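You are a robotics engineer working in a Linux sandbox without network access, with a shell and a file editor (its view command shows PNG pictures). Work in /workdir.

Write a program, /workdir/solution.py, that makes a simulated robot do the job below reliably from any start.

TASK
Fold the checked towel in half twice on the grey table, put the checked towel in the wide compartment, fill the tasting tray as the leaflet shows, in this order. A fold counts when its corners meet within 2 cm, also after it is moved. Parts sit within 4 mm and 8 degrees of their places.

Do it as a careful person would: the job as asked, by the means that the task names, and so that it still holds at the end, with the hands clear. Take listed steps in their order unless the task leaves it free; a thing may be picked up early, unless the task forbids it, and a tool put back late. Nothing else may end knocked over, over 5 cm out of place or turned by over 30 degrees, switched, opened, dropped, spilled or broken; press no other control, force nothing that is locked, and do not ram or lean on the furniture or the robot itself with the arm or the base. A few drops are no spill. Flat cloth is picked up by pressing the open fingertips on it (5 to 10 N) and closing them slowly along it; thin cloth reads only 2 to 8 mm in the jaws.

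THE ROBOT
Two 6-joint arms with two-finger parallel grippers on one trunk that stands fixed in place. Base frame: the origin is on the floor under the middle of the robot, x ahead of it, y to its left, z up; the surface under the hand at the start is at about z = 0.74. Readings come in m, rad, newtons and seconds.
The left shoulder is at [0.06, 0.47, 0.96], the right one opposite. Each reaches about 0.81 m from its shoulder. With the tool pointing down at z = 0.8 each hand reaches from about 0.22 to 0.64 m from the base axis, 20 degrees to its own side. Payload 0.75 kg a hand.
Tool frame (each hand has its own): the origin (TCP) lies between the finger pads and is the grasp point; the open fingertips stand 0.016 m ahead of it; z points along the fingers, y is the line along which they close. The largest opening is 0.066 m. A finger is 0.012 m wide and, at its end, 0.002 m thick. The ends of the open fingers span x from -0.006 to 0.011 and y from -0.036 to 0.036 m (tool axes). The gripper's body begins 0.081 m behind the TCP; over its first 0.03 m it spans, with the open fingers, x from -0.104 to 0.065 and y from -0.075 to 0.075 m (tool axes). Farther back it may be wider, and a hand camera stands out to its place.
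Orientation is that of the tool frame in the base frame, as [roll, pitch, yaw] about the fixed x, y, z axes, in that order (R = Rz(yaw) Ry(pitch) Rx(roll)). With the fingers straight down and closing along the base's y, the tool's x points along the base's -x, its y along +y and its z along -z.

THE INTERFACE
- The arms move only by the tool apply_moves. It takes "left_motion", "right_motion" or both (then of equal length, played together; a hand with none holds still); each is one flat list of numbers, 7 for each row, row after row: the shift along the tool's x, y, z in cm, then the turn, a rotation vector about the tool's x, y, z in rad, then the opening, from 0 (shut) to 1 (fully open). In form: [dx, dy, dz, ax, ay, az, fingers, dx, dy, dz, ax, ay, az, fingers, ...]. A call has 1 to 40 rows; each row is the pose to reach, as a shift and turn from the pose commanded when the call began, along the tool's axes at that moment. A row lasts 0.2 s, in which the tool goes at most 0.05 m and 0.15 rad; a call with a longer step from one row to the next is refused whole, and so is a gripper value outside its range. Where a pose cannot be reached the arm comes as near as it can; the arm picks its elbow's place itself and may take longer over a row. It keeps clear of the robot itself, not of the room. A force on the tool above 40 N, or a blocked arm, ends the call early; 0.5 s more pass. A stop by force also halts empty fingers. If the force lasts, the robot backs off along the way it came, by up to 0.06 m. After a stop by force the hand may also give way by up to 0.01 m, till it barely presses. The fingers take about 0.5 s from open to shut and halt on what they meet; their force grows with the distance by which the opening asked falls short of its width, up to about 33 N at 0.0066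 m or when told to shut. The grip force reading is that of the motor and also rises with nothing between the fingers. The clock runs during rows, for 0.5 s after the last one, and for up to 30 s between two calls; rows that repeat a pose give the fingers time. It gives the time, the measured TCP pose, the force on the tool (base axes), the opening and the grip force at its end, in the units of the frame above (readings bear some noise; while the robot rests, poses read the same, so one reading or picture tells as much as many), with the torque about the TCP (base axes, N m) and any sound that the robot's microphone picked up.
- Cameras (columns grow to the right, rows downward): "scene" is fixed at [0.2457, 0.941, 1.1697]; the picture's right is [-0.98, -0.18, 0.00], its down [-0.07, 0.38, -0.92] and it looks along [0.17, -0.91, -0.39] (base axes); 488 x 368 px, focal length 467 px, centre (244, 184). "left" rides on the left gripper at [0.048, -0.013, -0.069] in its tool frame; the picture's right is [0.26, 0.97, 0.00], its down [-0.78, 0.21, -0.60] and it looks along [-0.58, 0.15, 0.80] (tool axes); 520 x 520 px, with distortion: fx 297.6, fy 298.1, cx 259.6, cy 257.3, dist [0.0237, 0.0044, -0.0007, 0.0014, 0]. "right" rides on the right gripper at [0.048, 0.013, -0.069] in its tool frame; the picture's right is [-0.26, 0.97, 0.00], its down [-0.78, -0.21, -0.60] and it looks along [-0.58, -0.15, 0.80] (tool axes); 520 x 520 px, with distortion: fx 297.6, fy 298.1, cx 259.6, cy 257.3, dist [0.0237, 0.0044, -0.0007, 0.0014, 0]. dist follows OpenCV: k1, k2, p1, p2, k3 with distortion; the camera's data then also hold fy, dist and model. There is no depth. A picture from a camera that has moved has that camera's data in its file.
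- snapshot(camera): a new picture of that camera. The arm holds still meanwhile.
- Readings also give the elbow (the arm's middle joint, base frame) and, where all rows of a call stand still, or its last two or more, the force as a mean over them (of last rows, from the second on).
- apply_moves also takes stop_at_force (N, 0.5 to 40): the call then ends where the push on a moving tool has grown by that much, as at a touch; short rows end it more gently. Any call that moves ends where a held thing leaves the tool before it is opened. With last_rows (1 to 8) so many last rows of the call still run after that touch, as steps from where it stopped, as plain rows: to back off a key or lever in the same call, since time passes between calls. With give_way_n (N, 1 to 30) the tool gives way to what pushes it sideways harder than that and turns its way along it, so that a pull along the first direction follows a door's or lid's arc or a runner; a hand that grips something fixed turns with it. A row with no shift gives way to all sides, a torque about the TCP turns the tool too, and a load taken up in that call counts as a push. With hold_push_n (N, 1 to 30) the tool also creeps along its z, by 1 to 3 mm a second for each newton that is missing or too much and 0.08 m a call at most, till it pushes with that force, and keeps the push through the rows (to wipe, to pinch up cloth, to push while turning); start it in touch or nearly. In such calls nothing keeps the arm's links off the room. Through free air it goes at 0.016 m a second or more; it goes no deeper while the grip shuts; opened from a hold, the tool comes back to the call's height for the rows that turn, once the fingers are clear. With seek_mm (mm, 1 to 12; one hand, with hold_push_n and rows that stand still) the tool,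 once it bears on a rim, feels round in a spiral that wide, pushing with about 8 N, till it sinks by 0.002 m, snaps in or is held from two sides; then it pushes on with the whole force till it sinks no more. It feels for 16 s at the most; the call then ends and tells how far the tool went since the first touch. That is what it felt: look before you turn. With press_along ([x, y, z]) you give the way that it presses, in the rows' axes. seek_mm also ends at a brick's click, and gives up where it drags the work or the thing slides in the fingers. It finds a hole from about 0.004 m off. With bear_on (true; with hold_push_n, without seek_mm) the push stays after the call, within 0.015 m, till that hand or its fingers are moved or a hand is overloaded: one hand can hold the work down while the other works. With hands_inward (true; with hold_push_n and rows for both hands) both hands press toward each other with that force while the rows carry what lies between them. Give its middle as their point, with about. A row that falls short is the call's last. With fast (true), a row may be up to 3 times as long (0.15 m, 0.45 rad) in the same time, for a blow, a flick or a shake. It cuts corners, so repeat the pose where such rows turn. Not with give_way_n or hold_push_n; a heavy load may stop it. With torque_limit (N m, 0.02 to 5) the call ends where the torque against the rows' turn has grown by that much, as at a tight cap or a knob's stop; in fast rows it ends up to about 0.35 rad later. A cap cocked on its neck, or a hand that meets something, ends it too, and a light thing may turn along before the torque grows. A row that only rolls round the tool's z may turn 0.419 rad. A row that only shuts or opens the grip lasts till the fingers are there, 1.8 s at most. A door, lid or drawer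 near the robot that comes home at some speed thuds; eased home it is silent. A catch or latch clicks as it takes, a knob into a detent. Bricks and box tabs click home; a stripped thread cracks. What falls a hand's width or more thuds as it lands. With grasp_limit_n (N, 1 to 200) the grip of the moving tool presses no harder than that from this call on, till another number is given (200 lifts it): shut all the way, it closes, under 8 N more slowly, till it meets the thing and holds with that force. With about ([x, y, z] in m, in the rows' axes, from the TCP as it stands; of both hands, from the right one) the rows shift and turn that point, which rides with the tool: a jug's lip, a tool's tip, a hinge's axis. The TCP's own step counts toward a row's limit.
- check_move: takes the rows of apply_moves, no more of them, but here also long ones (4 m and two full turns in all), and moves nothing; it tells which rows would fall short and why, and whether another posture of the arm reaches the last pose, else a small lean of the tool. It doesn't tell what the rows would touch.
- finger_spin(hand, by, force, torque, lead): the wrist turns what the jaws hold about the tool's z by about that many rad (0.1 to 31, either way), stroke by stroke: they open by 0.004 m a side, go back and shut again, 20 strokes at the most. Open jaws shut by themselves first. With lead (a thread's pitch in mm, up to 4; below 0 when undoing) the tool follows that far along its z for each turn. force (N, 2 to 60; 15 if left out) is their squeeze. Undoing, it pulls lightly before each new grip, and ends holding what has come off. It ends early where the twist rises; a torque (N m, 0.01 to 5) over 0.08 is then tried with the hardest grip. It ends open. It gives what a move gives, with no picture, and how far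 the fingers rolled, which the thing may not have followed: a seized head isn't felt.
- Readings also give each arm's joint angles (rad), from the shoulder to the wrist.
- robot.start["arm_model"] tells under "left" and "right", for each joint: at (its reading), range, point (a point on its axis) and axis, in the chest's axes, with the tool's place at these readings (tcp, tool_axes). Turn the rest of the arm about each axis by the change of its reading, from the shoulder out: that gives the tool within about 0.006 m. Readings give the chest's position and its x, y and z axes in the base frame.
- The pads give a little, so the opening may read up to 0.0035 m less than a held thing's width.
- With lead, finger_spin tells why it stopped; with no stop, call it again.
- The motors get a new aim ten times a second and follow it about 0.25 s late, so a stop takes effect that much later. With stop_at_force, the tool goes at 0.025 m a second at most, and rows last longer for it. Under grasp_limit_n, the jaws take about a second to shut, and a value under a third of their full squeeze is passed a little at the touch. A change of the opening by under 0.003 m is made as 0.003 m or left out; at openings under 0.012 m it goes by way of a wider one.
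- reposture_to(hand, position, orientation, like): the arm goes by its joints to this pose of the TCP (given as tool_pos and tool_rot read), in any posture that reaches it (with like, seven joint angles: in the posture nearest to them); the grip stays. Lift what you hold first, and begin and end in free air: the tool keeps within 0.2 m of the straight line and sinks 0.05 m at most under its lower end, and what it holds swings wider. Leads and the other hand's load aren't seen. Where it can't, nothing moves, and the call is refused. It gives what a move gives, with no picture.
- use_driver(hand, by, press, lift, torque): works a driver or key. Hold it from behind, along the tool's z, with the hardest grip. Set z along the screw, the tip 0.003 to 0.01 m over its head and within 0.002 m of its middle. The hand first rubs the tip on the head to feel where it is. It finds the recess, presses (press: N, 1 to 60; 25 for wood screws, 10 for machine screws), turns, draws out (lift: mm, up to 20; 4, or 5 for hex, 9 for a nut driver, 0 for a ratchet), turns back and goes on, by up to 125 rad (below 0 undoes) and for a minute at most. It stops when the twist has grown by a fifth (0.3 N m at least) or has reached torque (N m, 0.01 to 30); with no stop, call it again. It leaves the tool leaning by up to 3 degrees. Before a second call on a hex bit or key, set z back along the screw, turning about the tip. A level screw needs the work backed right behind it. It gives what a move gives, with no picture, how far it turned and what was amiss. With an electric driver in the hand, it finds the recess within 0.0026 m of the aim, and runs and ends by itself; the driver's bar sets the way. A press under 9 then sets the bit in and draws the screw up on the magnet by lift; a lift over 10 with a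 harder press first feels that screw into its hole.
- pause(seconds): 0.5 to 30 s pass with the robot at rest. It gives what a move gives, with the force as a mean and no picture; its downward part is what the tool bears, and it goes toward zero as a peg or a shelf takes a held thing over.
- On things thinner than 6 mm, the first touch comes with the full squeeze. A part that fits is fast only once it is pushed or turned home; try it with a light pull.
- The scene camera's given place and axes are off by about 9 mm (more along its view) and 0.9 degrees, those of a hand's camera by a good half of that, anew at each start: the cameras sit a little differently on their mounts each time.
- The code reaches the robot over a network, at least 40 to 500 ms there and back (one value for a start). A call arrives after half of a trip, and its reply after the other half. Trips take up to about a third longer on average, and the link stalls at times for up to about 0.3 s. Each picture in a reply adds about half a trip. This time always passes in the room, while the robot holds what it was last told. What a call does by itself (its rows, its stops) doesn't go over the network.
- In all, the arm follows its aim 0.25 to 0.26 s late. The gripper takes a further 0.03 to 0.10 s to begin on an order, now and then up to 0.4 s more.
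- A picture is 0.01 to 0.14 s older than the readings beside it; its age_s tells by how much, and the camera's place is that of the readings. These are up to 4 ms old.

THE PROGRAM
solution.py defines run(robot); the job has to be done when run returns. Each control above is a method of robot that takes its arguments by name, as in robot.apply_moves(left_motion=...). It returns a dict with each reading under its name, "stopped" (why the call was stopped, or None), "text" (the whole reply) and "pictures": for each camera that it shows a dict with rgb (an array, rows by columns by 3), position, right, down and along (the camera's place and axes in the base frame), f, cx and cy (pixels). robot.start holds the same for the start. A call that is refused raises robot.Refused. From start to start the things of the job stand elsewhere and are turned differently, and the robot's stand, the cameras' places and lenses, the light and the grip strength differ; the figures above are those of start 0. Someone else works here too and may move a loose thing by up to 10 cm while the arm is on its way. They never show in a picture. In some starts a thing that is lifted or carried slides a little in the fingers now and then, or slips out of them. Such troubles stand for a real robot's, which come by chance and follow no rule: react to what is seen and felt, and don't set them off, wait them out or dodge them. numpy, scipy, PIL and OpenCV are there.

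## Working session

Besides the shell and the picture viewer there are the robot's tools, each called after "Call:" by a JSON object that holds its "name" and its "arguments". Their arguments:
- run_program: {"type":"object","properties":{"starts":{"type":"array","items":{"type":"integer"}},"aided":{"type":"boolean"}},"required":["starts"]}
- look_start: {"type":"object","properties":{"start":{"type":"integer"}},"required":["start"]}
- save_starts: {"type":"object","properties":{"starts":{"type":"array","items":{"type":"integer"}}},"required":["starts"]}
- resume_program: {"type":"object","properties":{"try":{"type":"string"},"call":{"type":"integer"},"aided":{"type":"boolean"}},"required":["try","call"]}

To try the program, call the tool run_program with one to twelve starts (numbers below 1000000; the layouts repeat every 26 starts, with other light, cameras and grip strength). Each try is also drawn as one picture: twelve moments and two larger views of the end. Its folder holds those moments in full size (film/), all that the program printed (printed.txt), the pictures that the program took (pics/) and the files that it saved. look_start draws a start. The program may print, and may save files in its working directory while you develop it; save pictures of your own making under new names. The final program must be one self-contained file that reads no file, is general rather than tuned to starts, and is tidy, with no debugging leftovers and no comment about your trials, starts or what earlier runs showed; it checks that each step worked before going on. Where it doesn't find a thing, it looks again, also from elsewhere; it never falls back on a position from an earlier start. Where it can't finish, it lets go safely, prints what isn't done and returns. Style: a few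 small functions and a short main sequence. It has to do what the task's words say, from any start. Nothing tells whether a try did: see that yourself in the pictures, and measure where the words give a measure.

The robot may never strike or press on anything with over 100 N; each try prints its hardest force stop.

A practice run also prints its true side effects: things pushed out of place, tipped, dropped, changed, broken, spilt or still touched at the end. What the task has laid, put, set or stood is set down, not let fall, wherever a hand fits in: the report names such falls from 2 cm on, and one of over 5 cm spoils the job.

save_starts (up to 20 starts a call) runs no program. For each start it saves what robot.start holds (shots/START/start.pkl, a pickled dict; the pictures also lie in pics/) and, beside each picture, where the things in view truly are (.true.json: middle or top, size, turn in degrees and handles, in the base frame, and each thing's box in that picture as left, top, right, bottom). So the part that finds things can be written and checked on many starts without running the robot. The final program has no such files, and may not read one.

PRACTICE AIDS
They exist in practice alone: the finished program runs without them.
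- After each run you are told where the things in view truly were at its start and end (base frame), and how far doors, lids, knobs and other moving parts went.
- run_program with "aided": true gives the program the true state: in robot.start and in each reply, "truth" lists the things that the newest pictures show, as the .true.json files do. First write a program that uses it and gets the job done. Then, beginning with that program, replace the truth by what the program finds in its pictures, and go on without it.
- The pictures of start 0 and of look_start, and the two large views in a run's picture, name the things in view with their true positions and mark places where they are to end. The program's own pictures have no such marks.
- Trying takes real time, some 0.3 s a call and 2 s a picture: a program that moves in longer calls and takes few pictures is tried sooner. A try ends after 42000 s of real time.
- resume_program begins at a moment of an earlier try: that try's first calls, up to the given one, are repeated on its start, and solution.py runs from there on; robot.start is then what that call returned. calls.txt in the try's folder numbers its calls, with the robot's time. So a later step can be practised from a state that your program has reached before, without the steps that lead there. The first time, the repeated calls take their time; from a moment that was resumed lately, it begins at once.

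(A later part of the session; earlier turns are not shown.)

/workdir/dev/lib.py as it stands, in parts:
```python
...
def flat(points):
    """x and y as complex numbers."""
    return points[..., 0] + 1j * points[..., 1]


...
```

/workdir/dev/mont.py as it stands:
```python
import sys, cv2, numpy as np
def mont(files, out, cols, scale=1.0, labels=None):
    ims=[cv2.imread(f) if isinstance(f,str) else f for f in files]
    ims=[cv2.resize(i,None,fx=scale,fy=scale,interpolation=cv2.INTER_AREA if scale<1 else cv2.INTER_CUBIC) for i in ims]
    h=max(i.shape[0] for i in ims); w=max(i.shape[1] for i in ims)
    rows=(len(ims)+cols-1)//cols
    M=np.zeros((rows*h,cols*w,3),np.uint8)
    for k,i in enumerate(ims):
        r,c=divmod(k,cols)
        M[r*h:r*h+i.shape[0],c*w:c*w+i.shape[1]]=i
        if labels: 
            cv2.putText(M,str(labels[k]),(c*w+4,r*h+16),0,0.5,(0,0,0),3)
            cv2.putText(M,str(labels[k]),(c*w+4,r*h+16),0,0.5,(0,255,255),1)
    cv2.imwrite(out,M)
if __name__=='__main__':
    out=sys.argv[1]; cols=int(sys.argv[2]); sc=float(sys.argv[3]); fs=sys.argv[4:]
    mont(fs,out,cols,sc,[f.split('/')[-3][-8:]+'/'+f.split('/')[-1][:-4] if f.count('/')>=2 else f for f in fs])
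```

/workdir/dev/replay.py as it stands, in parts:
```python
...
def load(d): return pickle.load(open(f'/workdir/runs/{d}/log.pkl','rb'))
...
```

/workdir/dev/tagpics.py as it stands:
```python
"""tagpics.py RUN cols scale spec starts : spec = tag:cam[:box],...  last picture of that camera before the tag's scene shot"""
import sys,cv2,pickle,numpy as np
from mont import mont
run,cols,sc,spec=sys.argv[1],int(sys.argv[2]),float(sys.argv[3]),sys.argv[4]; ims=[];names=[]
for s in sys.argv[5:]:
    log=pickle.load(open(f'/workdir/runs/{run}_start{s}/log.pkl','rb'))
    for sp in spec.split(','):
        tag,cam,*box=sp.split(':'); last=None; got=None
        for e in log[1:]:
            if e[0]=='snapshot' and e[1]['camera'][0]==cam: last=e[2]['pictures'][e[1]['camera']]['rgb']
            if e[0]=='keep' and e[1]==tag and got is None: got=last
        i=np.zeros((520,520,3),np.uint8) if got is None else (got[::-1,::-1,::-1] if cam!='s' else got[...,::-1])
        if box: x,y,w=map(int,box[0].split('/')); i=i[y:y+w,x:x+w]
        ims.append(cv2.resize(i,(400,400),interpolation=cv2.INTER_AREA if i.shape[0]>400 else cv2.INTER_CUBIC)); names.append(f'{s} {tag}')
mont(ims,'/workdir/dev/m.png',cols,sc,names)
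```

```bash
cd /workdir/dev; grep -E "AGAIN|Trace|Error|Failed" ../runs/032*/out.txt; python3 ft.py 032; python3 ft2.py 032; python3 st.py 032
```

```text
../runs/032_start21/out.txt:   AGAIN 39 the fingers missed a layer of the towel
../runs/032_start21/out.txt:   AGAIN 58 the fingers missed a layer of the towel
../runs/032_start25/out.txt:   AGAIN 71 the towel has slipped while it was turned
032  3 n1 ov1 48.7 ov0 58.7 in1  85.6 in0  74.6 zi 5.0 zo  2.4 w 6.3 dx  7.2 dy -6.3 wt 5.8 c0 [48,-46,-10] c1 [60,-45,-12] v 30 q 1.58 => [15] c0 2,-6 c1 12,-6
032  5 n1 ov1 47.6 ov0 53.9 in1  82.1 in0  71.3 zi 5.1 zo  2.0 w 34.2 dx  0.7 dy -36.9 wt 4.0 c0 [50,7,-47] c1 [38,-45,-30] v 27 q 1.50 => [121] c0 -42,-110 c1 16,-4
032  8 n1 ov1 47.6 ov0 55.6 in1  81.1 in0  73.1 zi 2.9 zo  0.1 w 4.6 dx  4.6 dy -5.9 wt 3.8 c0 [54,-32,-16] c1 [65,-32,-9] v 31 q 1.65 => [12] c0 0,0 c1 11,-4
032  9 n1 ov1 48.6 ov0 55.2 in1  81.4 in0  71.7 zi 4.6 zo  1.3 w 4.8 dx  3.4 dy -2.6 wt 4.4 c0 [59,-32,-5] c1 [66,-34,-2] v 32 q 1.57 => [11] c0 -3,-9 c1 5,-4
032 13 n1 ov1 49.9 ov0 56.2 in1  80.8 in0  74.0 zi 5.9 zo  3.2 w 43.0 dx  0.5 dy -36.0 wt 4.2 c0 [56,-37,-7] c1 [63,-37,-5] v 32 q 1.69 => [12] c0 4,-10 c1 9,-6
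032 14 n1 ov1 47.9 ov0 55.2 in1  80.8 in0  71.1 zi 4.9 zo  2.0 w 6.1 dx  3.8 dy -6.5 wt 4.7 c0 [54,-37,-5] c1 [61,-39,-4] v 32 q 1.74 => [16] c0 0,-9 c1 10,-5
032 16 n1 ov1 47.9 ov0 55.1 in1  84.9 in0  79.1 zi 4.0 zo  1.0 w 24.6 dx  2.1 dy -26.9 wt 4.5 c0 [42,-49,-11] c1 [52,-48,-12] v 34 q 1.38 => [17] c0 6,-16 c1 9,-7
032 17 n1 ov1 47.8 ov0 56.3 in1  82.0 in0  69.2 zi 3.0 zo -0.1 w 5.0 dx  6.8 dy -20.7 wt 4.4 c0 [43,-39,-11] c1 [56,-40,-12] v 34 q 1.54 => [13] c0 -5,-8 c1 7,-4
032 20 n1 ov1 48.1 ov0 55.1 in1  80.8 in0  72.8 zi 4.7 zo  1.9 w 25.3 dx  3.8 dy -27.6 wt 4.2 c0 [44,-43,-9] c1 [59,-43,-6] v 30 q 1.54 => [11] c0 1,-10 c1 9,-7
032 21 n7 ov1 97.0 ov0 104.3 in1  82.6 in0  73.8 zi 3.4 zo  0.6 w 31.9 dx  2.6 dy -35.1 wt 3.4 c0 [49,-20,19] c1 [55,-28,34] v 36 q 1.59 => [41] c0 -33,5 c1 6,8
032 23 n1 ov1 47.4 ov0 54.7 in1  82.9 in0  75.2 zi 3.6 zo  0.7 w 4.6 dx  3.2 dy  0.0 wt 4.4 c0 [43,-45,-13] c1 [54,-45,-12] v 32 q 1.63 => [17] c0 5,-9 c1 13,-6
032 25 n1 ov1 49.7 ov0 56.0 in1  80.7 in0  72.9 zi 4.6 zo  1.2 w 41.5 dx  0.3 dy -38.1 wt 4.3 c0 [46,-41,-8] c1 [60,-40,-4] v 34 q 1.67 => [12] c0 1,-11 c1 9,-7
032  8 n1 wt 3.8 w 4.6 | z  0.7  0.1  1.4 rise  1.2| Fz   2.5   4.0  11.8  12.7 | roll 2.4 2.4 13.9 | Mx -0.18 -0.13 -0.35  x 0.35
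032  5 n1 wt 4.0 w 34.2 | z  2.0  2.0  2.0 rise  0.1| Fz   2.5  10.0  16.8   0.6 | roll 2.8 2.7 3.5 | Mx 0.02 -0.45 -0.63 stoppe x 0.41
032 13 n1 wt 4.2 w 43.0 | z  3.2  3.2  3.4 rise  0.2| Fz   3.3   6.6  16.7   3.6 | roll 2.3 2.4 2.3 | Mx -0.20 -0.11 -0.47 stoppe x 0.40
032 20 n1 wt 4.2 w 25.3 | z  1.9  1.9  2.3 rise  0.4| Fz   2.7  11.3  16.9   2.4 | roll 2.4 2.4 4.0 | Mx -0.12 -0.41 -0.63 stoppe x 0.35
032 25 n1 wt 4.3 w 41.5 | z  1.3  1.2  1.5 rise  0.4| Fz   2.6   7.9  17.9   0.9 | roll 3.0 3.0 2.6 | Mx -0.21 -0.37 -0.77 stoppe x 0.44
032  9 n1 wt 4.4 w 4.8 | z  2.5  1.3  1.7 rise  0.4| Fz   3.1   3.3  13.5  12.2 | roll 2.7 2.8 14.8 | Mx -0.08 -0.19 -0.43  x 0.40
032 17 n1 wt 4.4 w 5.0 | z  0.1 -0.1  0.5 rise  0.5| Fz   1.9   5.3  13.6   1.9 | roll 2.5 2.6 13.1 | Mx -0.15 -0.27 -0.46 stoppe x 0.40
032 23 n1 wt 4.4 w 4.6 | z  1.3  0.7  1.9 rise  1.2| Fz   2.5   3.5  11.6   8.7 | roll 2.4 2.5 14.8 | Mx -0.18 -0.16 -0.43  x 0.34
032 16 n1 wt 4.5 w 24.6 | z  1.1  1.0  1.4 rise  0.4| Fz   3.0   6.6  14.7   2.6 | roll 2.5 2.6 4.0 | Mx -0.17 -0.35 -0.70 stoppe x 0.34
032 14 n1 wt 4.7 w 6.1 | z  2.0  2.0  2.4 rise  0.5| Fz   3.1   5.0  14.5  11.5 | roll 2.4 2.6 14.4 | Mx -0.10 -0.18 -0.46  x 0.40
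032  3 n1 wt 5.8 w 6.3 | z  2.8  2.4  3.4 rise  0.9| Fz   3.3   7.5  15.5  13.6 | roll 2.2 2.2 14.9 | Mx -0.14 -0.40 -0.57  x 0.39
032 21 n7 wt 3.4 w 22.9 | z  2.0  0.9  1.3 rise  0.5| Fz   2.8   3.3  13.2   2.9 | roll 2.7 2.7 3.5 | Mx -0.09 -0.21 -0.52 stoppe x 0.39
032  5 ov3  63 ov0  81 y2 107 y0  -6 | z -0.2 rise  0.2 Fz 18.5  2.7 dy -36 | w 41.8  3.2 | hem3 122 hem2 121 hem0 105| c0 -20, 17 c1  -5,-15 c3   3,  7 [98] stop
032 16 ov3  65 ov0  49 y2 118 y0 106 | z -0.1 rise  2.1 Fz 14.9 12.8 dy   2 | w  3.9  3.9 | hem3 101 hem2 104 hem0 121| c0   7, 12 c1   0, -1 c3   4,  4 [26] 
032 17 ov3  43 ov0  43 y2 108 y0 102 | z -0.5 rise  1.5 Fz 17.1 10.8 dy  -4 | w  6.1  3.4 | hem3 119 hem2 119 hem0 115| c0   3,  1 c1  -2, -5 c3   2,  2 [10] 
032  9 ov3  52 ov0  47 y2 117 y0 108 | z  0.0 rise  0.5 Fz 17.6  1.4 dy -31 | w 30.6  3.7 | hem3 115 hem2 120 hem0 115| c0   1, -1 c1  -2, -2 c3   1,  1 [11] stop
032 13 ov3  56 ov0  47 y2 115 y0 105 | z  0.7 rise  0.6 Fz 17.7 21.3 dy  -9 | w  9.1  3.5 | hem3 114 hem2 115 hem0 116| c0  -2, -3 c1   0, -2 c3   1,  1 [9] 
032 23 ov3  54 ov0  42 y2 112 y0 103 | z  0.1 rise  0.5 Fz 15.0 18.1 dy  -9 | w  9.2  3.9 | hem3 116 hem2 120 hem0 120| c0  -3, -5 c1  -3, -6 c3   1, -0 [10] 
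032 25 ov3  54 ov0  47 y2 110 y0 104 | z -0.2 rise  0.8 Fz 19.2  0.5 dy -31 | w 34.8  3.8 | hem3 119 hem2 121 hem0 116| c0   0, -6 c1  -1, -2 c3   1,  1 [11] stop
032  3 ov3  55 ov0  49 y2 107 y0 103 | z  0.5 rise  0.9 Fz 15.5 14.9 dy  -3 | w  8.6  6.5 | hem3 125 hem2 126 hem0 120| c0  -2, -8 c1  -4, -8 c3   3,  1 [9] 
032  8 ov3  50 ov0  47 y2 105 y0 104 | z  0.1 rise  1.3 Fz 17.1 14.5 dy  -3 | w  7.3  3.8 | hem3 123 hem2 114 hem0 114| c0  -3,  0 c1  -4, -3 c3   3,  9 [15] 
032 21 ov3  27 ov0  53 y2  88 y0  97 | z  0.3 rise  1.5 Fz 18.3 16.1 dy  -3 | w  3.7  3.2 | hem3 138 hem2 134 hem0  98| c0  -7, -3 c1  -3, -9 c3   2,  8 [46] 
032 14 ov3  53 ov0  44 y2 114 y0 106 | z -0.1 rise  1.3 Fz 17.8 12.7 dy  -5 | w  8.3  3.2 | hem3 129 hem2 126 hem0 109| c0  -6,-17 c1  -3,-10 c3  11,  9 [25] 
032 20 ov3  47 ov0  43 y2 112 y0 104 | z  0.1 rise  2.6 Fz 17.0 12.8 dy  -0 | w  7.7  3.8 | hem3 135 hem2 131 hem0 104| c0 -20,-28 c1 -10,-17 c3   1,  4 [37] 
```

```bash
cd /workdir
cat dev/parts/exp14.py | cut -c1-220; cd dev; python3 tagpics.py 032 4 1 fold2:r,lift:r,over:s,end:r 20 14 16 13
```

```text
#  flip (overlap, high, opening, inset, lean, wipe), transfer (kind, overlap, high, opening)
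VARS = {0:((.050,.004,.95,.055,15,0),('H',.050,.008,.95)), 1:((.056,.004,1,.055,15,0),('O',.052,.008,1)),
        2:((.050,.003,.95,.070,15,0),('S',.030,.006,.8)), 4:((.056,.003,1,.070,0,0),('H',.056,.006,1)),
        7:((.050,.004,.95,.070,0,1),('P',.052,.007,1)), 8:((.056,.004,1,.070,15,1),('S',.036,.005,.85)),
        10:((.050,.003,.95,.055,0,0),('O',.056,.006,1)), 11:((.056,.003,1,.055,15,0),('H',.052,.007,1)),
        12:((.053,.002,1,.062,15,0),('O',.050,.007,.95)), 16:((.053,.005,1,.062,0,0),('H',.056,.008,1)),
        3:((.053,.004,1,.062,15,1),('S',.030,.007,.8)), 9:((.053,.004,1,.062,0,0),('P',.056,.006,1))}
deg = lambda w: float(np.degrees(np.angle(w)))
def seen(robot, tag, r, k, gauge):
    e = r[0] - gauge - flat(corners(robot))[k]; note('  see', tag, np.round(1000*e), round(deg(r[1])), round(float(r[2]), 2)); return r
def least_tilt(R, spot, heading, z=.755):
    return next(t for t in range(0, 42, 3) if t > 38 or R.reaches(pose(aim(t, heading), xyz(spot, z), TIP)))
def flip(robot, arms, gauge, tray, x0, y, views, overlap, high, opening, inset, lean, wipe):
    L, R = arms
    c1, way, q = seen(robot, 'right', find_checks(views, x0+.147+y-.2j, 1, (0, -.145+.15j), -.043+.007j, .746), 1, gauge)
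    end = c1 - inset*way; yE = max(tray.imag+.148+.222, .0)
    move({R: shifted(edge_path(end, -1j*way, 0, deg(way), overlap)[0][0], .05*UP), L: L.nearest(gaze(xyz(end+.33j, .745), .26, 10, -60))}, {L: 1, R: 1})
    goals = pinch(robot, {R: edge_path(end, -1j*way, 0, deg(way), overlap, high, opening)}, 7)
    goals = {R: shifted(goals[R], at(R.tip - place(goals[R], TIP), 0))}
    mid = flat(place(goals[R], TIP)); x = mid.real; yaw = -deg(way)
    carry(goals, mid, [(mid+.01j, .06, yaw), (mid-.02j, .19, yaw), (x+(yE-.295)*1j, .19, yaw), (x+(yE-.20)*1j, .17, yaw, lean*1j)], step=.02)
    move({L: L.nearest(gaze(xyz(end.real+(yE-.03)*1j, .745), .30, 25, -75))}); v = L.look(); R.look(); shot(robot, 'top')
    c2, way2, q = seen(robot, 'left', find_checks([v], x+inset+yE*1j, 1, (0, -.145-.13j), -.043-.043j, .746, .04), 2, gauge)
    note('  apex', round(robot.thing('checked towel')['top_z'] - R.tip[2], 4))
    move({L: shifted(L.goal, np.array([0, .06, .02]))})
    yaw += deg(way2); goal = c2 - .003 - inset*way2 - .022j; lean = lean*1j
    for k in range(2):
        carry(goals, mid, [(goal-.10j*way2, .105, yaw, lean), (goal-.03j*way2, .04, yaw, lean), (goal, .014, yaw, lean)], give=-1j)
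        vl, vr = L.look(), R.look(); shot(robot, 'down'); note('  at', np.round(1000*(flat(R.tip)-goal)), np.round(1000*(flat(R.tip)-gauge)))
        guess = goal + inset*way2 + .03j
        rs = [seen(robot, t, find_checks(vs, guess, way2, (-.05j, -.145-.17j), -.007-.007j, .751, .024), 0, gauge) for t, vs in (('L', [vl]), ('R', [vr]), ('LR', [vl, vr]))]
        c0, _, q = max(rs, key=lambda r: r[2]); e = (c2 - c0).imag; note('  error', round(e, 4))
        if k or q < .3 or abs(e) < .007: break
        carry(goals, mid, [(goal-.035j, .04, yaw, lean), (goal-.115j, .105, yaw, lean), (goal-.17j, .16, yaw, lean)], give=-1j, step=.02); goal += 1j*e
    rub({R: [.2, .4, .6, .6]})
    if wipe: play({R: R.line(R.nearest(shifted(R.goal, np.array([0, .02, .012]))), step=.01)})
    move({R: R.nearest(shifted(R.goal, np.array([0, -.003, .04])))}, step=.015)
    move({R: R.nearest(pose(aim(-12, 0), xyz(c2-.10j-.09, .90)))}, {R: 1}); vl, vr = L.look(), R.look(); shot(robot, 'fold2')
    move({L: L.nearest(gaze(xyz(tray+.15j+.04, .78), .56, 48, -80))})
    return seen(robot, 'pack', find_checks([vr], c2, way2, (0, -.145-.18j), -.007-.007j, .751), 0, gauge)
def twist(robot, R, gauge, K, way, to, by):
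    centre = K + way*(-.072-.097j); first = 0 if by > 0 else 90; by -= deg(way)
    tilt = next(t for t in range(0, 40, 3) if t > 36 or R.reaches(pose(aim(t, first), xyz(centre+.02j, .78), TIP)) and R.reaches(pose(aim(t, first+by), xyz(to+.01j, .78), TIP)))
    g = pose(aim(tilt, first), xyz(centre, TABLE+.007), TIP); move({R: shifted(g, .04*UP)}); move({R: g}, step=.006, free=False)
    down = [round(float(v), 3) for v in -g[2, :3]]
    rub({R: [1]*4}, hold_push_n=5, press_along=down)
    via = [pose(aim(tilt, first+by*t), xyz(centre+(to-centre)*t+.02j*np.sin(np.pi*t), TABLE+.007), TIP) for t in np.linspace(0, 1, 17)[1:]]
    rub({R: [1]*16}, {R: via}, hold_push_n=5, press_along=down); move({R: shifted(R.tool, .04*UP)}, step=.015)
    move({R: R.nearest(pose(aim(-12, 0), xyz(to-.02, .90)))}); v = R.look(); shot(robot, 'twisted')
    way *= np.exp(1j*np.radians(by))
    return seen(robot, 'pack', find_checks([v], to - way*(-.072-.097j), way, (0, -.145-.18j), -.007-.007j, .751, .024, 15), 0, gauge)[:2]
def transfer(robot, arms, gauge, tray, K, way, kind, overlap, high, opening):
    L, R = arms; home = tray-.041j
    if kind in 'SO': K, way = twist(robot, R, gauge, K, way, tray.real + (tray.imag+.148+.125)*1j, 90 if kind == 'S' else -90)
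    spot, out = {'S': (-.147-.095j, -1), 'O': (-.09j, 1), 'P': (-.09j, 1), 'H': (-.065, 1j)}[kind]
    edge, out = K + way*spot, way*out; heading = (deg(out*1j)+45) % 180 - 45
    tilt = least_tilt(R, edge - out*(overlap-opening*.033)+.005j, heading); note('tilt', tilt)
    plan = edge_path(edge, out, tilt, heading, overlap, high, opening, 22 if kind == 'S' else 15)
    move({R: R.nearest(shifted(plan[0][0], .06*UP))}); R.look()
    goals = pinch(robot, {R: plan}, 7); mid = flat(place(goals[R], TIP)); shot(robot, 'pinched')
    if kind in 'SO':
        yaw = deg(-1j/out); end = home - (.072j if kind == 'S' else .05j)
        carry(goals, mid, [(mid, .065, 0), (end+.05j, .065, yaw)], step=.015); L.look(); shot(robot, 'over')
        carry(goals, mid, [(end, .03, yaw), (end, .022, yaw)], step=.015)
    elif kind == 'H':
        yaw = deg(-1/out); h = home+.007j
        carry(goals, mid, [(mid-.02j, .06, 0), (mid-.12j, .225, 0), (h+.11, .225, yaw)], step=.025, give=-1j); L.look(); shot(robot, 'over')
        carry(goals, mid, [(h+.115, .185, yaw), (h+.07, .155, yaw), (h-.005, .10, yaw), (h-.06, .045, yaw), (h-.072, .024, yaw)])
    else:
        yaw = deg(-1j/out)
        carry(goals, mid, [(mid-.02, .06, 0), (mid-.06, .175, 0), (home+.10j, .175, yaw)], step=.025, give=-1j); L.look(); shot(robot, 'over')
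        carry(goals, mid, [(home+.085j, .14, yaw), (home+.04j, .105, yaw), (home-.03j, .05, yaw), (home-.05j, .024, yaw)])
    shot(robot, 'laid'); letgo([R], .45); move({R: pose(aim(-15, 0), xyz(home-.08, .93))}, {R: 1}); R.look(); shot(robot, 'end')
def run(robot):
    sid = start_id(robot); robot = Logged(robot)
    arms = L, R = Arm(robot, 'left'), Arm(robot, 'right')
    if sid not in VARS: return print(time.ctime())
    v = VARS[sid]; note(sid, v, time.ctime()[11:19])
    try:
        gauge, x0, y, tray = fold1(robot, arms, 'B', (0, .003), .8)
        move({a: a.nearest(pose(aim(-10, -30*a.side), xyz(x0+.05+y+a.side*.15j, .90))) for a in arms}, {L: 1, R: 1}); views = [L.look(), R.look()]
        K, way, q = flip(robot, arms, gauge, tray, x0, y, views, *v[0])
        if q > .3: transfer(robot, arms, gauge, tray, K, way, *v[1])
    except (Failed, robot.Refused) as e:
        import traceback; note(traceback.format_exc()[-700:])
    finally:
        dump()
```

View /workdir/dev/m.png

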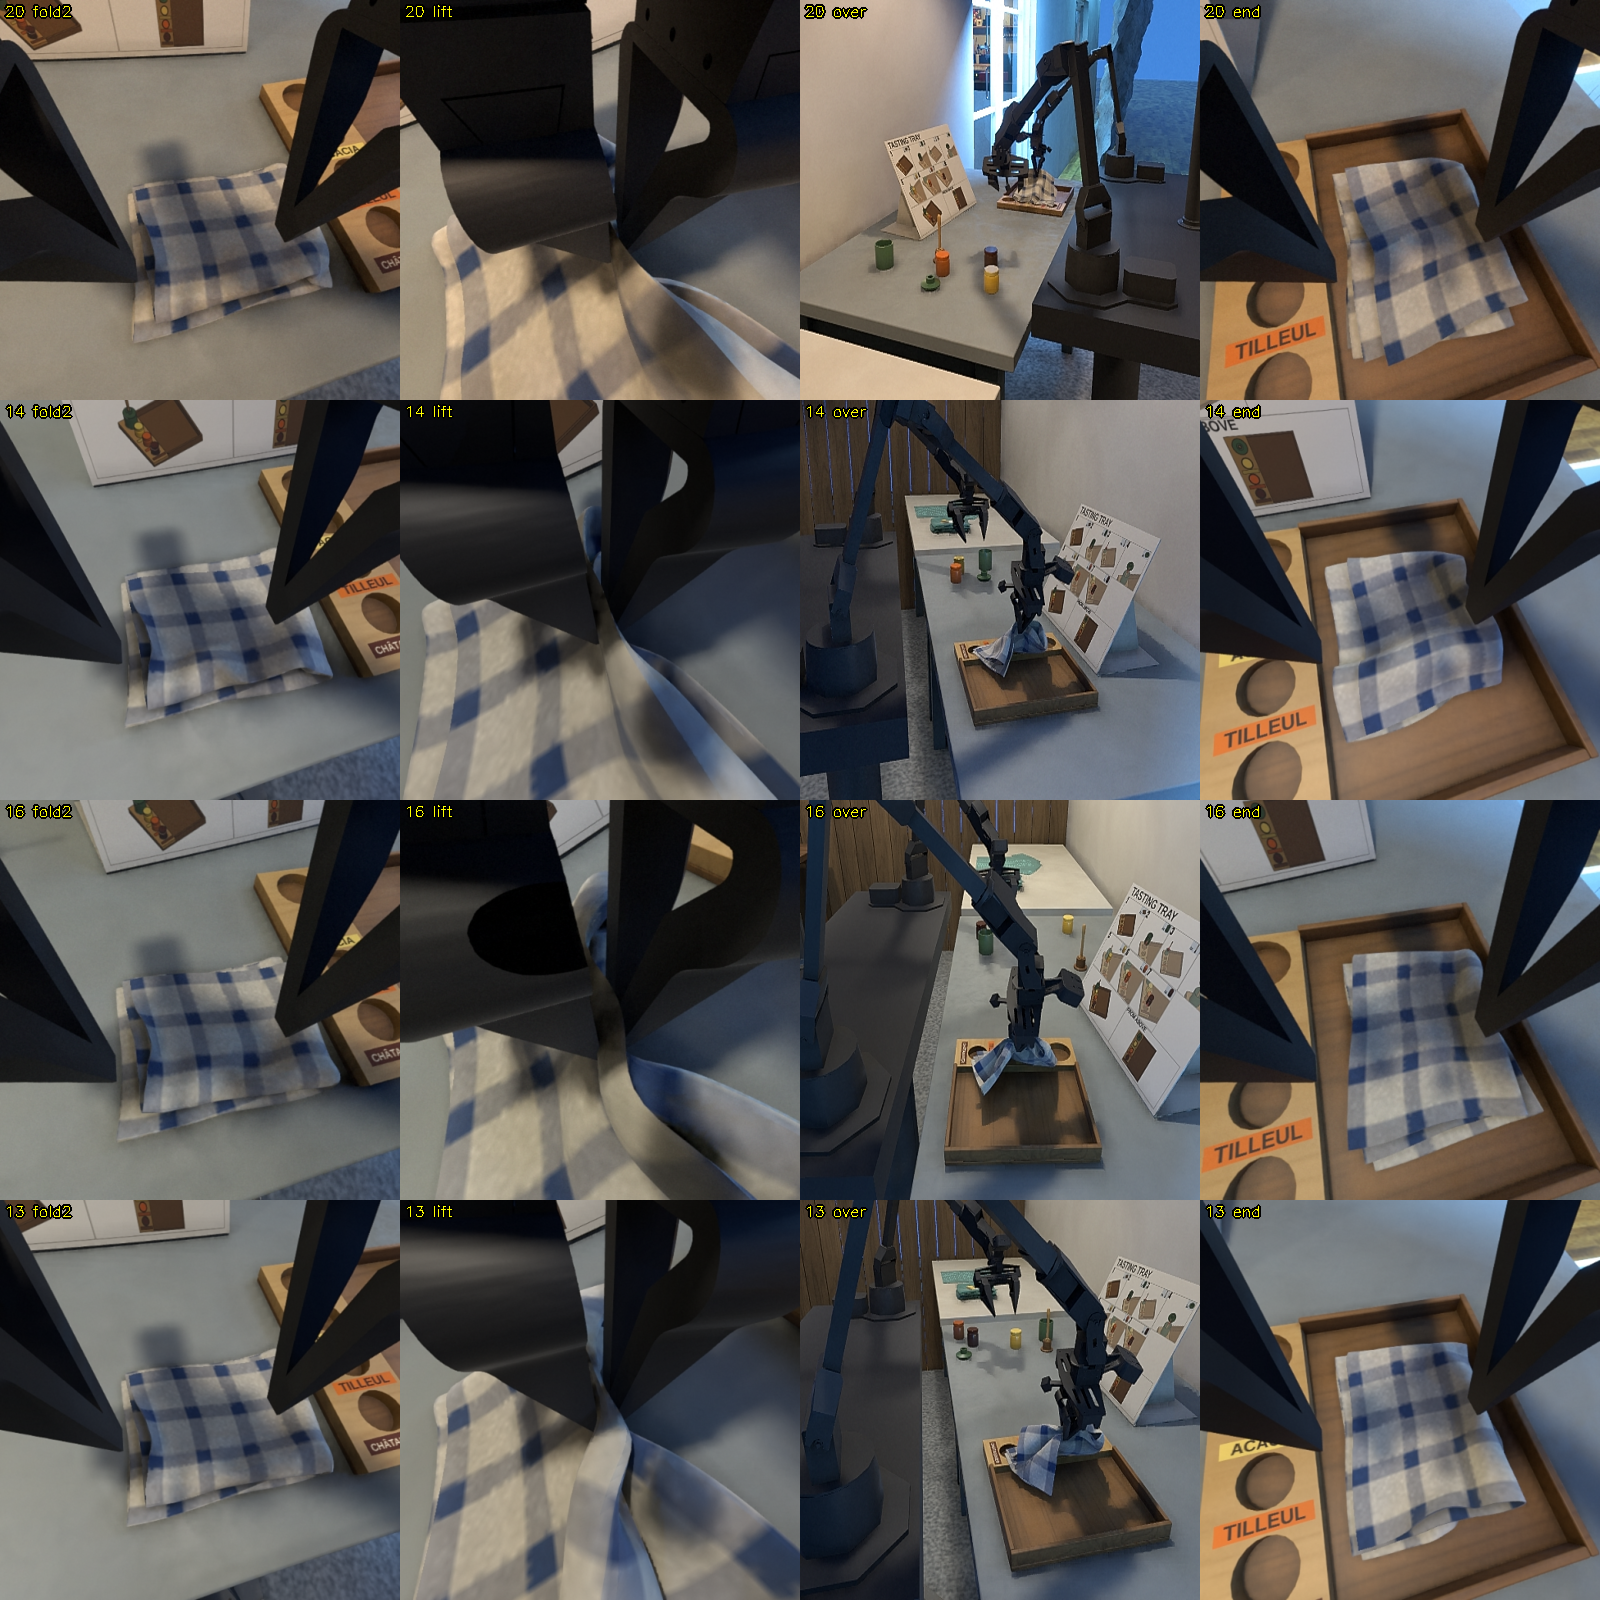

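```bash
cd /workdir/dev; cat > stages.py <<'E'
import sys,glob,pickle,numpy as np
from lib import *
T=[]
for run in sys.argv[1:]:
  for d in sorted(glob.glob(f'../runs/{run}_start*')):
    log=pickle.load(open(d+'/log.pkl','rb')); K={e[1]:e[2] for e in log[1:] if e[0]=='keep'}
    if 'end' not in K or 'lift' not in K: continue
    c=flat(K['twisted']); f2=flat(K['fold2'])
    if max(abs(f2[:,None]-f2).ravel())>.021: continue
    i=lambda v:'%3.0f'%(1e3*v)
    s='%s %2s tw '%(run,d.split('start')[1])+' '.join(i(x) for x in ((c-c[2])/1j-(f2-f2[2])).real[[0,1,3]])+' | lift abs '+' '.join(i(x) for x in (flat(K['lift'])-c).imag)
    for t in ('lift','over','in','end'):
        e=flat(K[t]); sh=(e-e[2])-(c-c[2]); s+=' | %s '%t[0]+' '.join(i(x) for x in sh.imag[[0,1,3]])
    T.append(((sh[3]-sh[0]).imag,s))
for _,s in sorted(T): print(s)
E
python3 stages.py 028 029 030 031 032
```

```text
032 16 tw  -1  -2  -1 | lift abs   6  -3  -5  -4 | l  11   2   1 | o  17   2   3 | i  12  -1   4 | e  12  -1   4
028 16 tw  -3  -1  -1 | lift abs   5   0  -4  -3 | l   9   4   1 | o  13   5   7 | i   8   1   8 | e   9   1   8
031 20 tw  -2  -1  -1 | lift abs  -5 -10 -11 -10 | l   6   1   1 | o   9  -1   3 | i   4  -4   4 | e   4  -4   4
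032 17 tw   0  -0   0 | lift abs   1  -5  -6  -6 | l   7   1  -0 | o   5  -2  -0 | i  -0  -5   2 | e   1  -5   2
032  9 tw  -1  -1  -0 | lift abs -20 -23 -24 -24 | l   4   1  -0 | o   3   1   1 | i  -0  -1   2 | e  -1  -2   1
028  8 tw  -1  -1   0 | lift abs   3   0  -3  -2 | l   6   3   1 | o   4   2   2 | i  -0  -1   3 | e  -0  -2   2
029  7 tw   0  -1   0 | lift abs  -9 -11 -13 -12 | l   4   2   1 | o   3   0   1 | i  -0  -2   2 | e  -0  -3   2
030 10 tw   1  -0   1 | lift abs  -2  -3  -3  -3 | l   1   0   0 | o  -4  -3  -1 | i  -4  -3  -1 | e  -4  -3  -1
032 13 tw  -0  -0   1 | lift abs   3   2   1   0 | l   2   1  -1 | o   1   2   1 | i  -3  -2   1 | e  -3  -2   1
029 16 tw  -1  -1  -1 | lift abs   4   2   1   3 | l   3   1   2 | o  -1  -1   1 | i  -4  -3   1 | e  -3  -3   1
030 15 tw  -0  -1   0 | lift abs   4   2   1   0 | l   3   1  -1 | o  -2  -4   2 | i  -2  -4   2 | e  -2  -4   2
031  0 tw  -2  -2  -1 | lift abs   2   0  -3  -2 | l   5   3   1 | o   1   1   2 | i  -2  -2   3 | e  -1  -1   3
028 23 tw  -1  -1   0 | lift abs   4   0   0   0 | l   4   0   0 | o   4  -1   6 | i   3  -1   7 | e   3  -1   7
029  6 tw  -2  -2  -1 | lift abs  -4  -7  -9  -9 | l   5   2  -0 | o   4  -3   5 | i  -0  -5   6 | e   3  -4   7
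030 11 tw   0  -1   0 | lift abs  -7 -12 -14 -14 | l   7   2  -0 | o   7  -1  11 | i   7  -1  11 | e   7  -1  11
029  2 tw  -1  -0   0 | lift abs  -3  -5  -7  -7 | l   4   2   0 | o  -0   1   2 | i  -3  -2   3 | e  -1  -1   3
032 23 tw  -0  -1   0 | lift abs   3   2   1   1 | l   2   1  -0 | o  -2  -3  -0 | i  -5  -6   1 | e  -5  -6  -0
028  5 tw   0  -0   1 | lift abs  11   8   7   7 | l   4   1   0 | o   0  -3  -0 | i  -3  -5   2 | e  -4  -6   1
028  2 tw   0  -1   0 | lift abs  14  12  10  10 | l   4   2   0 | o  -3  -1  -1 | i  -5  -3   1 | e  -4  -2   1
030 22 tw   0  -1   0 | lift abs -10 -12 -15 -16 | l   5   3  -1 | o   3  -3   8 | i   3  -3   8 | e   3  -3   8
029  1 tw  -1  -1   0 | lift abs  -5  -7  -9  -9 | l   4   2   0 | o   1  -2   1 | i  -2  -3   4 | e  -1  -3   4
028  1 tw  -0  -1   0 | lift abs  15  12   9   8 | l   6   3  -1 | o   3  -3   3 | i  -2  -6   5 | e  -1  -6   5
030 19 tw  -1  -2  -2 | lift abs  13  10   9  10 | l   4   1   1 | o  -2   1   4 | i  -2   1   4 | e  -2   1   4
031  6 tw   0  -1   0 | lift abs   8   7   6   6 | l   2   1   0 | o  -1  -2   1 | i  -5  -5   1 | e  -5  -5   1
030 18 tw   0  -1   0 | lift abs   2   1   1   1 | l   1   0   0 | o  -4  -6   3 | i  -4  -6   3 | e  -4  -6   3
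032 25 tw   0  -1   0 | lift abs -23 -23 -23 -24 | l  -0  -0  -1 | o  -4   0  -0 | i  -6  -2   1 | e  -6  -2   1
029 24 tw   1  -0   0 | lift abs   4   3   2   3 | l   2   1   1 | o  -2  -2   1 | i  -6  -5   2 | e  -5  -4   2
029 21 tw  -0  -1   0 | lift abs   1   1   0   1 | l   1   1   1 | o  -5  -2  -0 | i  -9  -4  -0 | e  -8  -4  -0
032  3 tw   0  -1   1 | lift abs  15  12  10  10 | l   5   2   0 | o  -6  -7  -0 | i  -8  -8   1 | e  -8  -8   1
029 17 tw  -1  -1  -0 | lift abs   0  -2  -4  -4 | l   4   2   0 | o   1  -1   4 | i  -0  -2   9 | e  -0  -2   9
032  8 tw   0  -0   0 | lift abs   2  -3  -4  -4 | l   6   1   0 | o   0  -2   6 | i  -1  -3   9 | e   0  -3   9
029 12 tw  -2  -1  -1 | lift abs   7   3   2   2 | l   5   1   0 | o  -1  -6   4 | i  -3  -7   6 | e  -4  -8   5
028  6 tw   0  -0   0 | lift abs   5   1  -1  -2 | l   6   2  -1 | o   4   1  10 | i   2   0  12 | e   3   0  13
029 25 tw   0  -0   0 | lift abs  -2  -7  -8  -9 | l   6   1  -1 | o   4  -2  14 | i   2  -4  13 | e   4  -3  14
030  4 tw   0  -0   0 | lift abs   4   2   1   2 | l   3   1   1 | o  -6  -4   4 | i  -6  -4   4 | e  -6  -4   4
030 20 tw   0  -0   0 | lift abs  -4  -4  -5  -5 | l   1   1   0 | o  -6  -3   5 | i  -6  -3   5 | e  -6  -3   5
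030 13 tw   0  -0   1 | lift abs  -3  -8 -10 -11 | l   7   2  -1 | o  -3  -4  10 | i  -3  -4  10 | e  -3  -4   9
031 12 tw  -1  -0   0 | lift abs  -6  -5  -8  -7 | l   2   3   1 | o  -7  -6   3 | i -10  -8   3 | e -11  -8   3
029  8 tw   0  -1   0 | lift abs  -2  -3  -4  -3 | l   2   1   1 | o  -3  -3   6 | i  -6  -4  10 | e  -6  -5   9
028 24 tw   0  -0   0 | lift abs  -3  -5  -7  -7 | l   4   2   0 | o  -5  -4  10 | i  -7  -7  10 | e  -6  -6  10
028 21 tw  -1  -0  -0 | lift abs  -4  -5  -7  -7 | l   3   2   0 | o  -4  -3  11 | i  -8  -6  10 | e  -7  -5  10
031 16 tw   0  -0   1 | lift abs  -7 -10 -16 -15 | l   9   6   1 | o   6   3  25 | i  -2  -1  22 | e  -2  -1  20
032 14 tw   0  -0   0 | lift abs   4   3   2   2 | l   2   1  -0 | o  -3  -1   7 | i -16 -10   9 | e -17 -10   9
032 20 tw   0  -0   1 | lift abs -11  -8  -9  -8 | l  -2   1   1 | o -28 -16   3 | i -29 -17   4 | e -28 -17   4
029 23 tw   0  -0   1 | lift abs -10 -11  -9  -9 | l  -1  -2   0 | o  -6  -6  25 | i  -7  -7  28 | e  -5  -6  29
```

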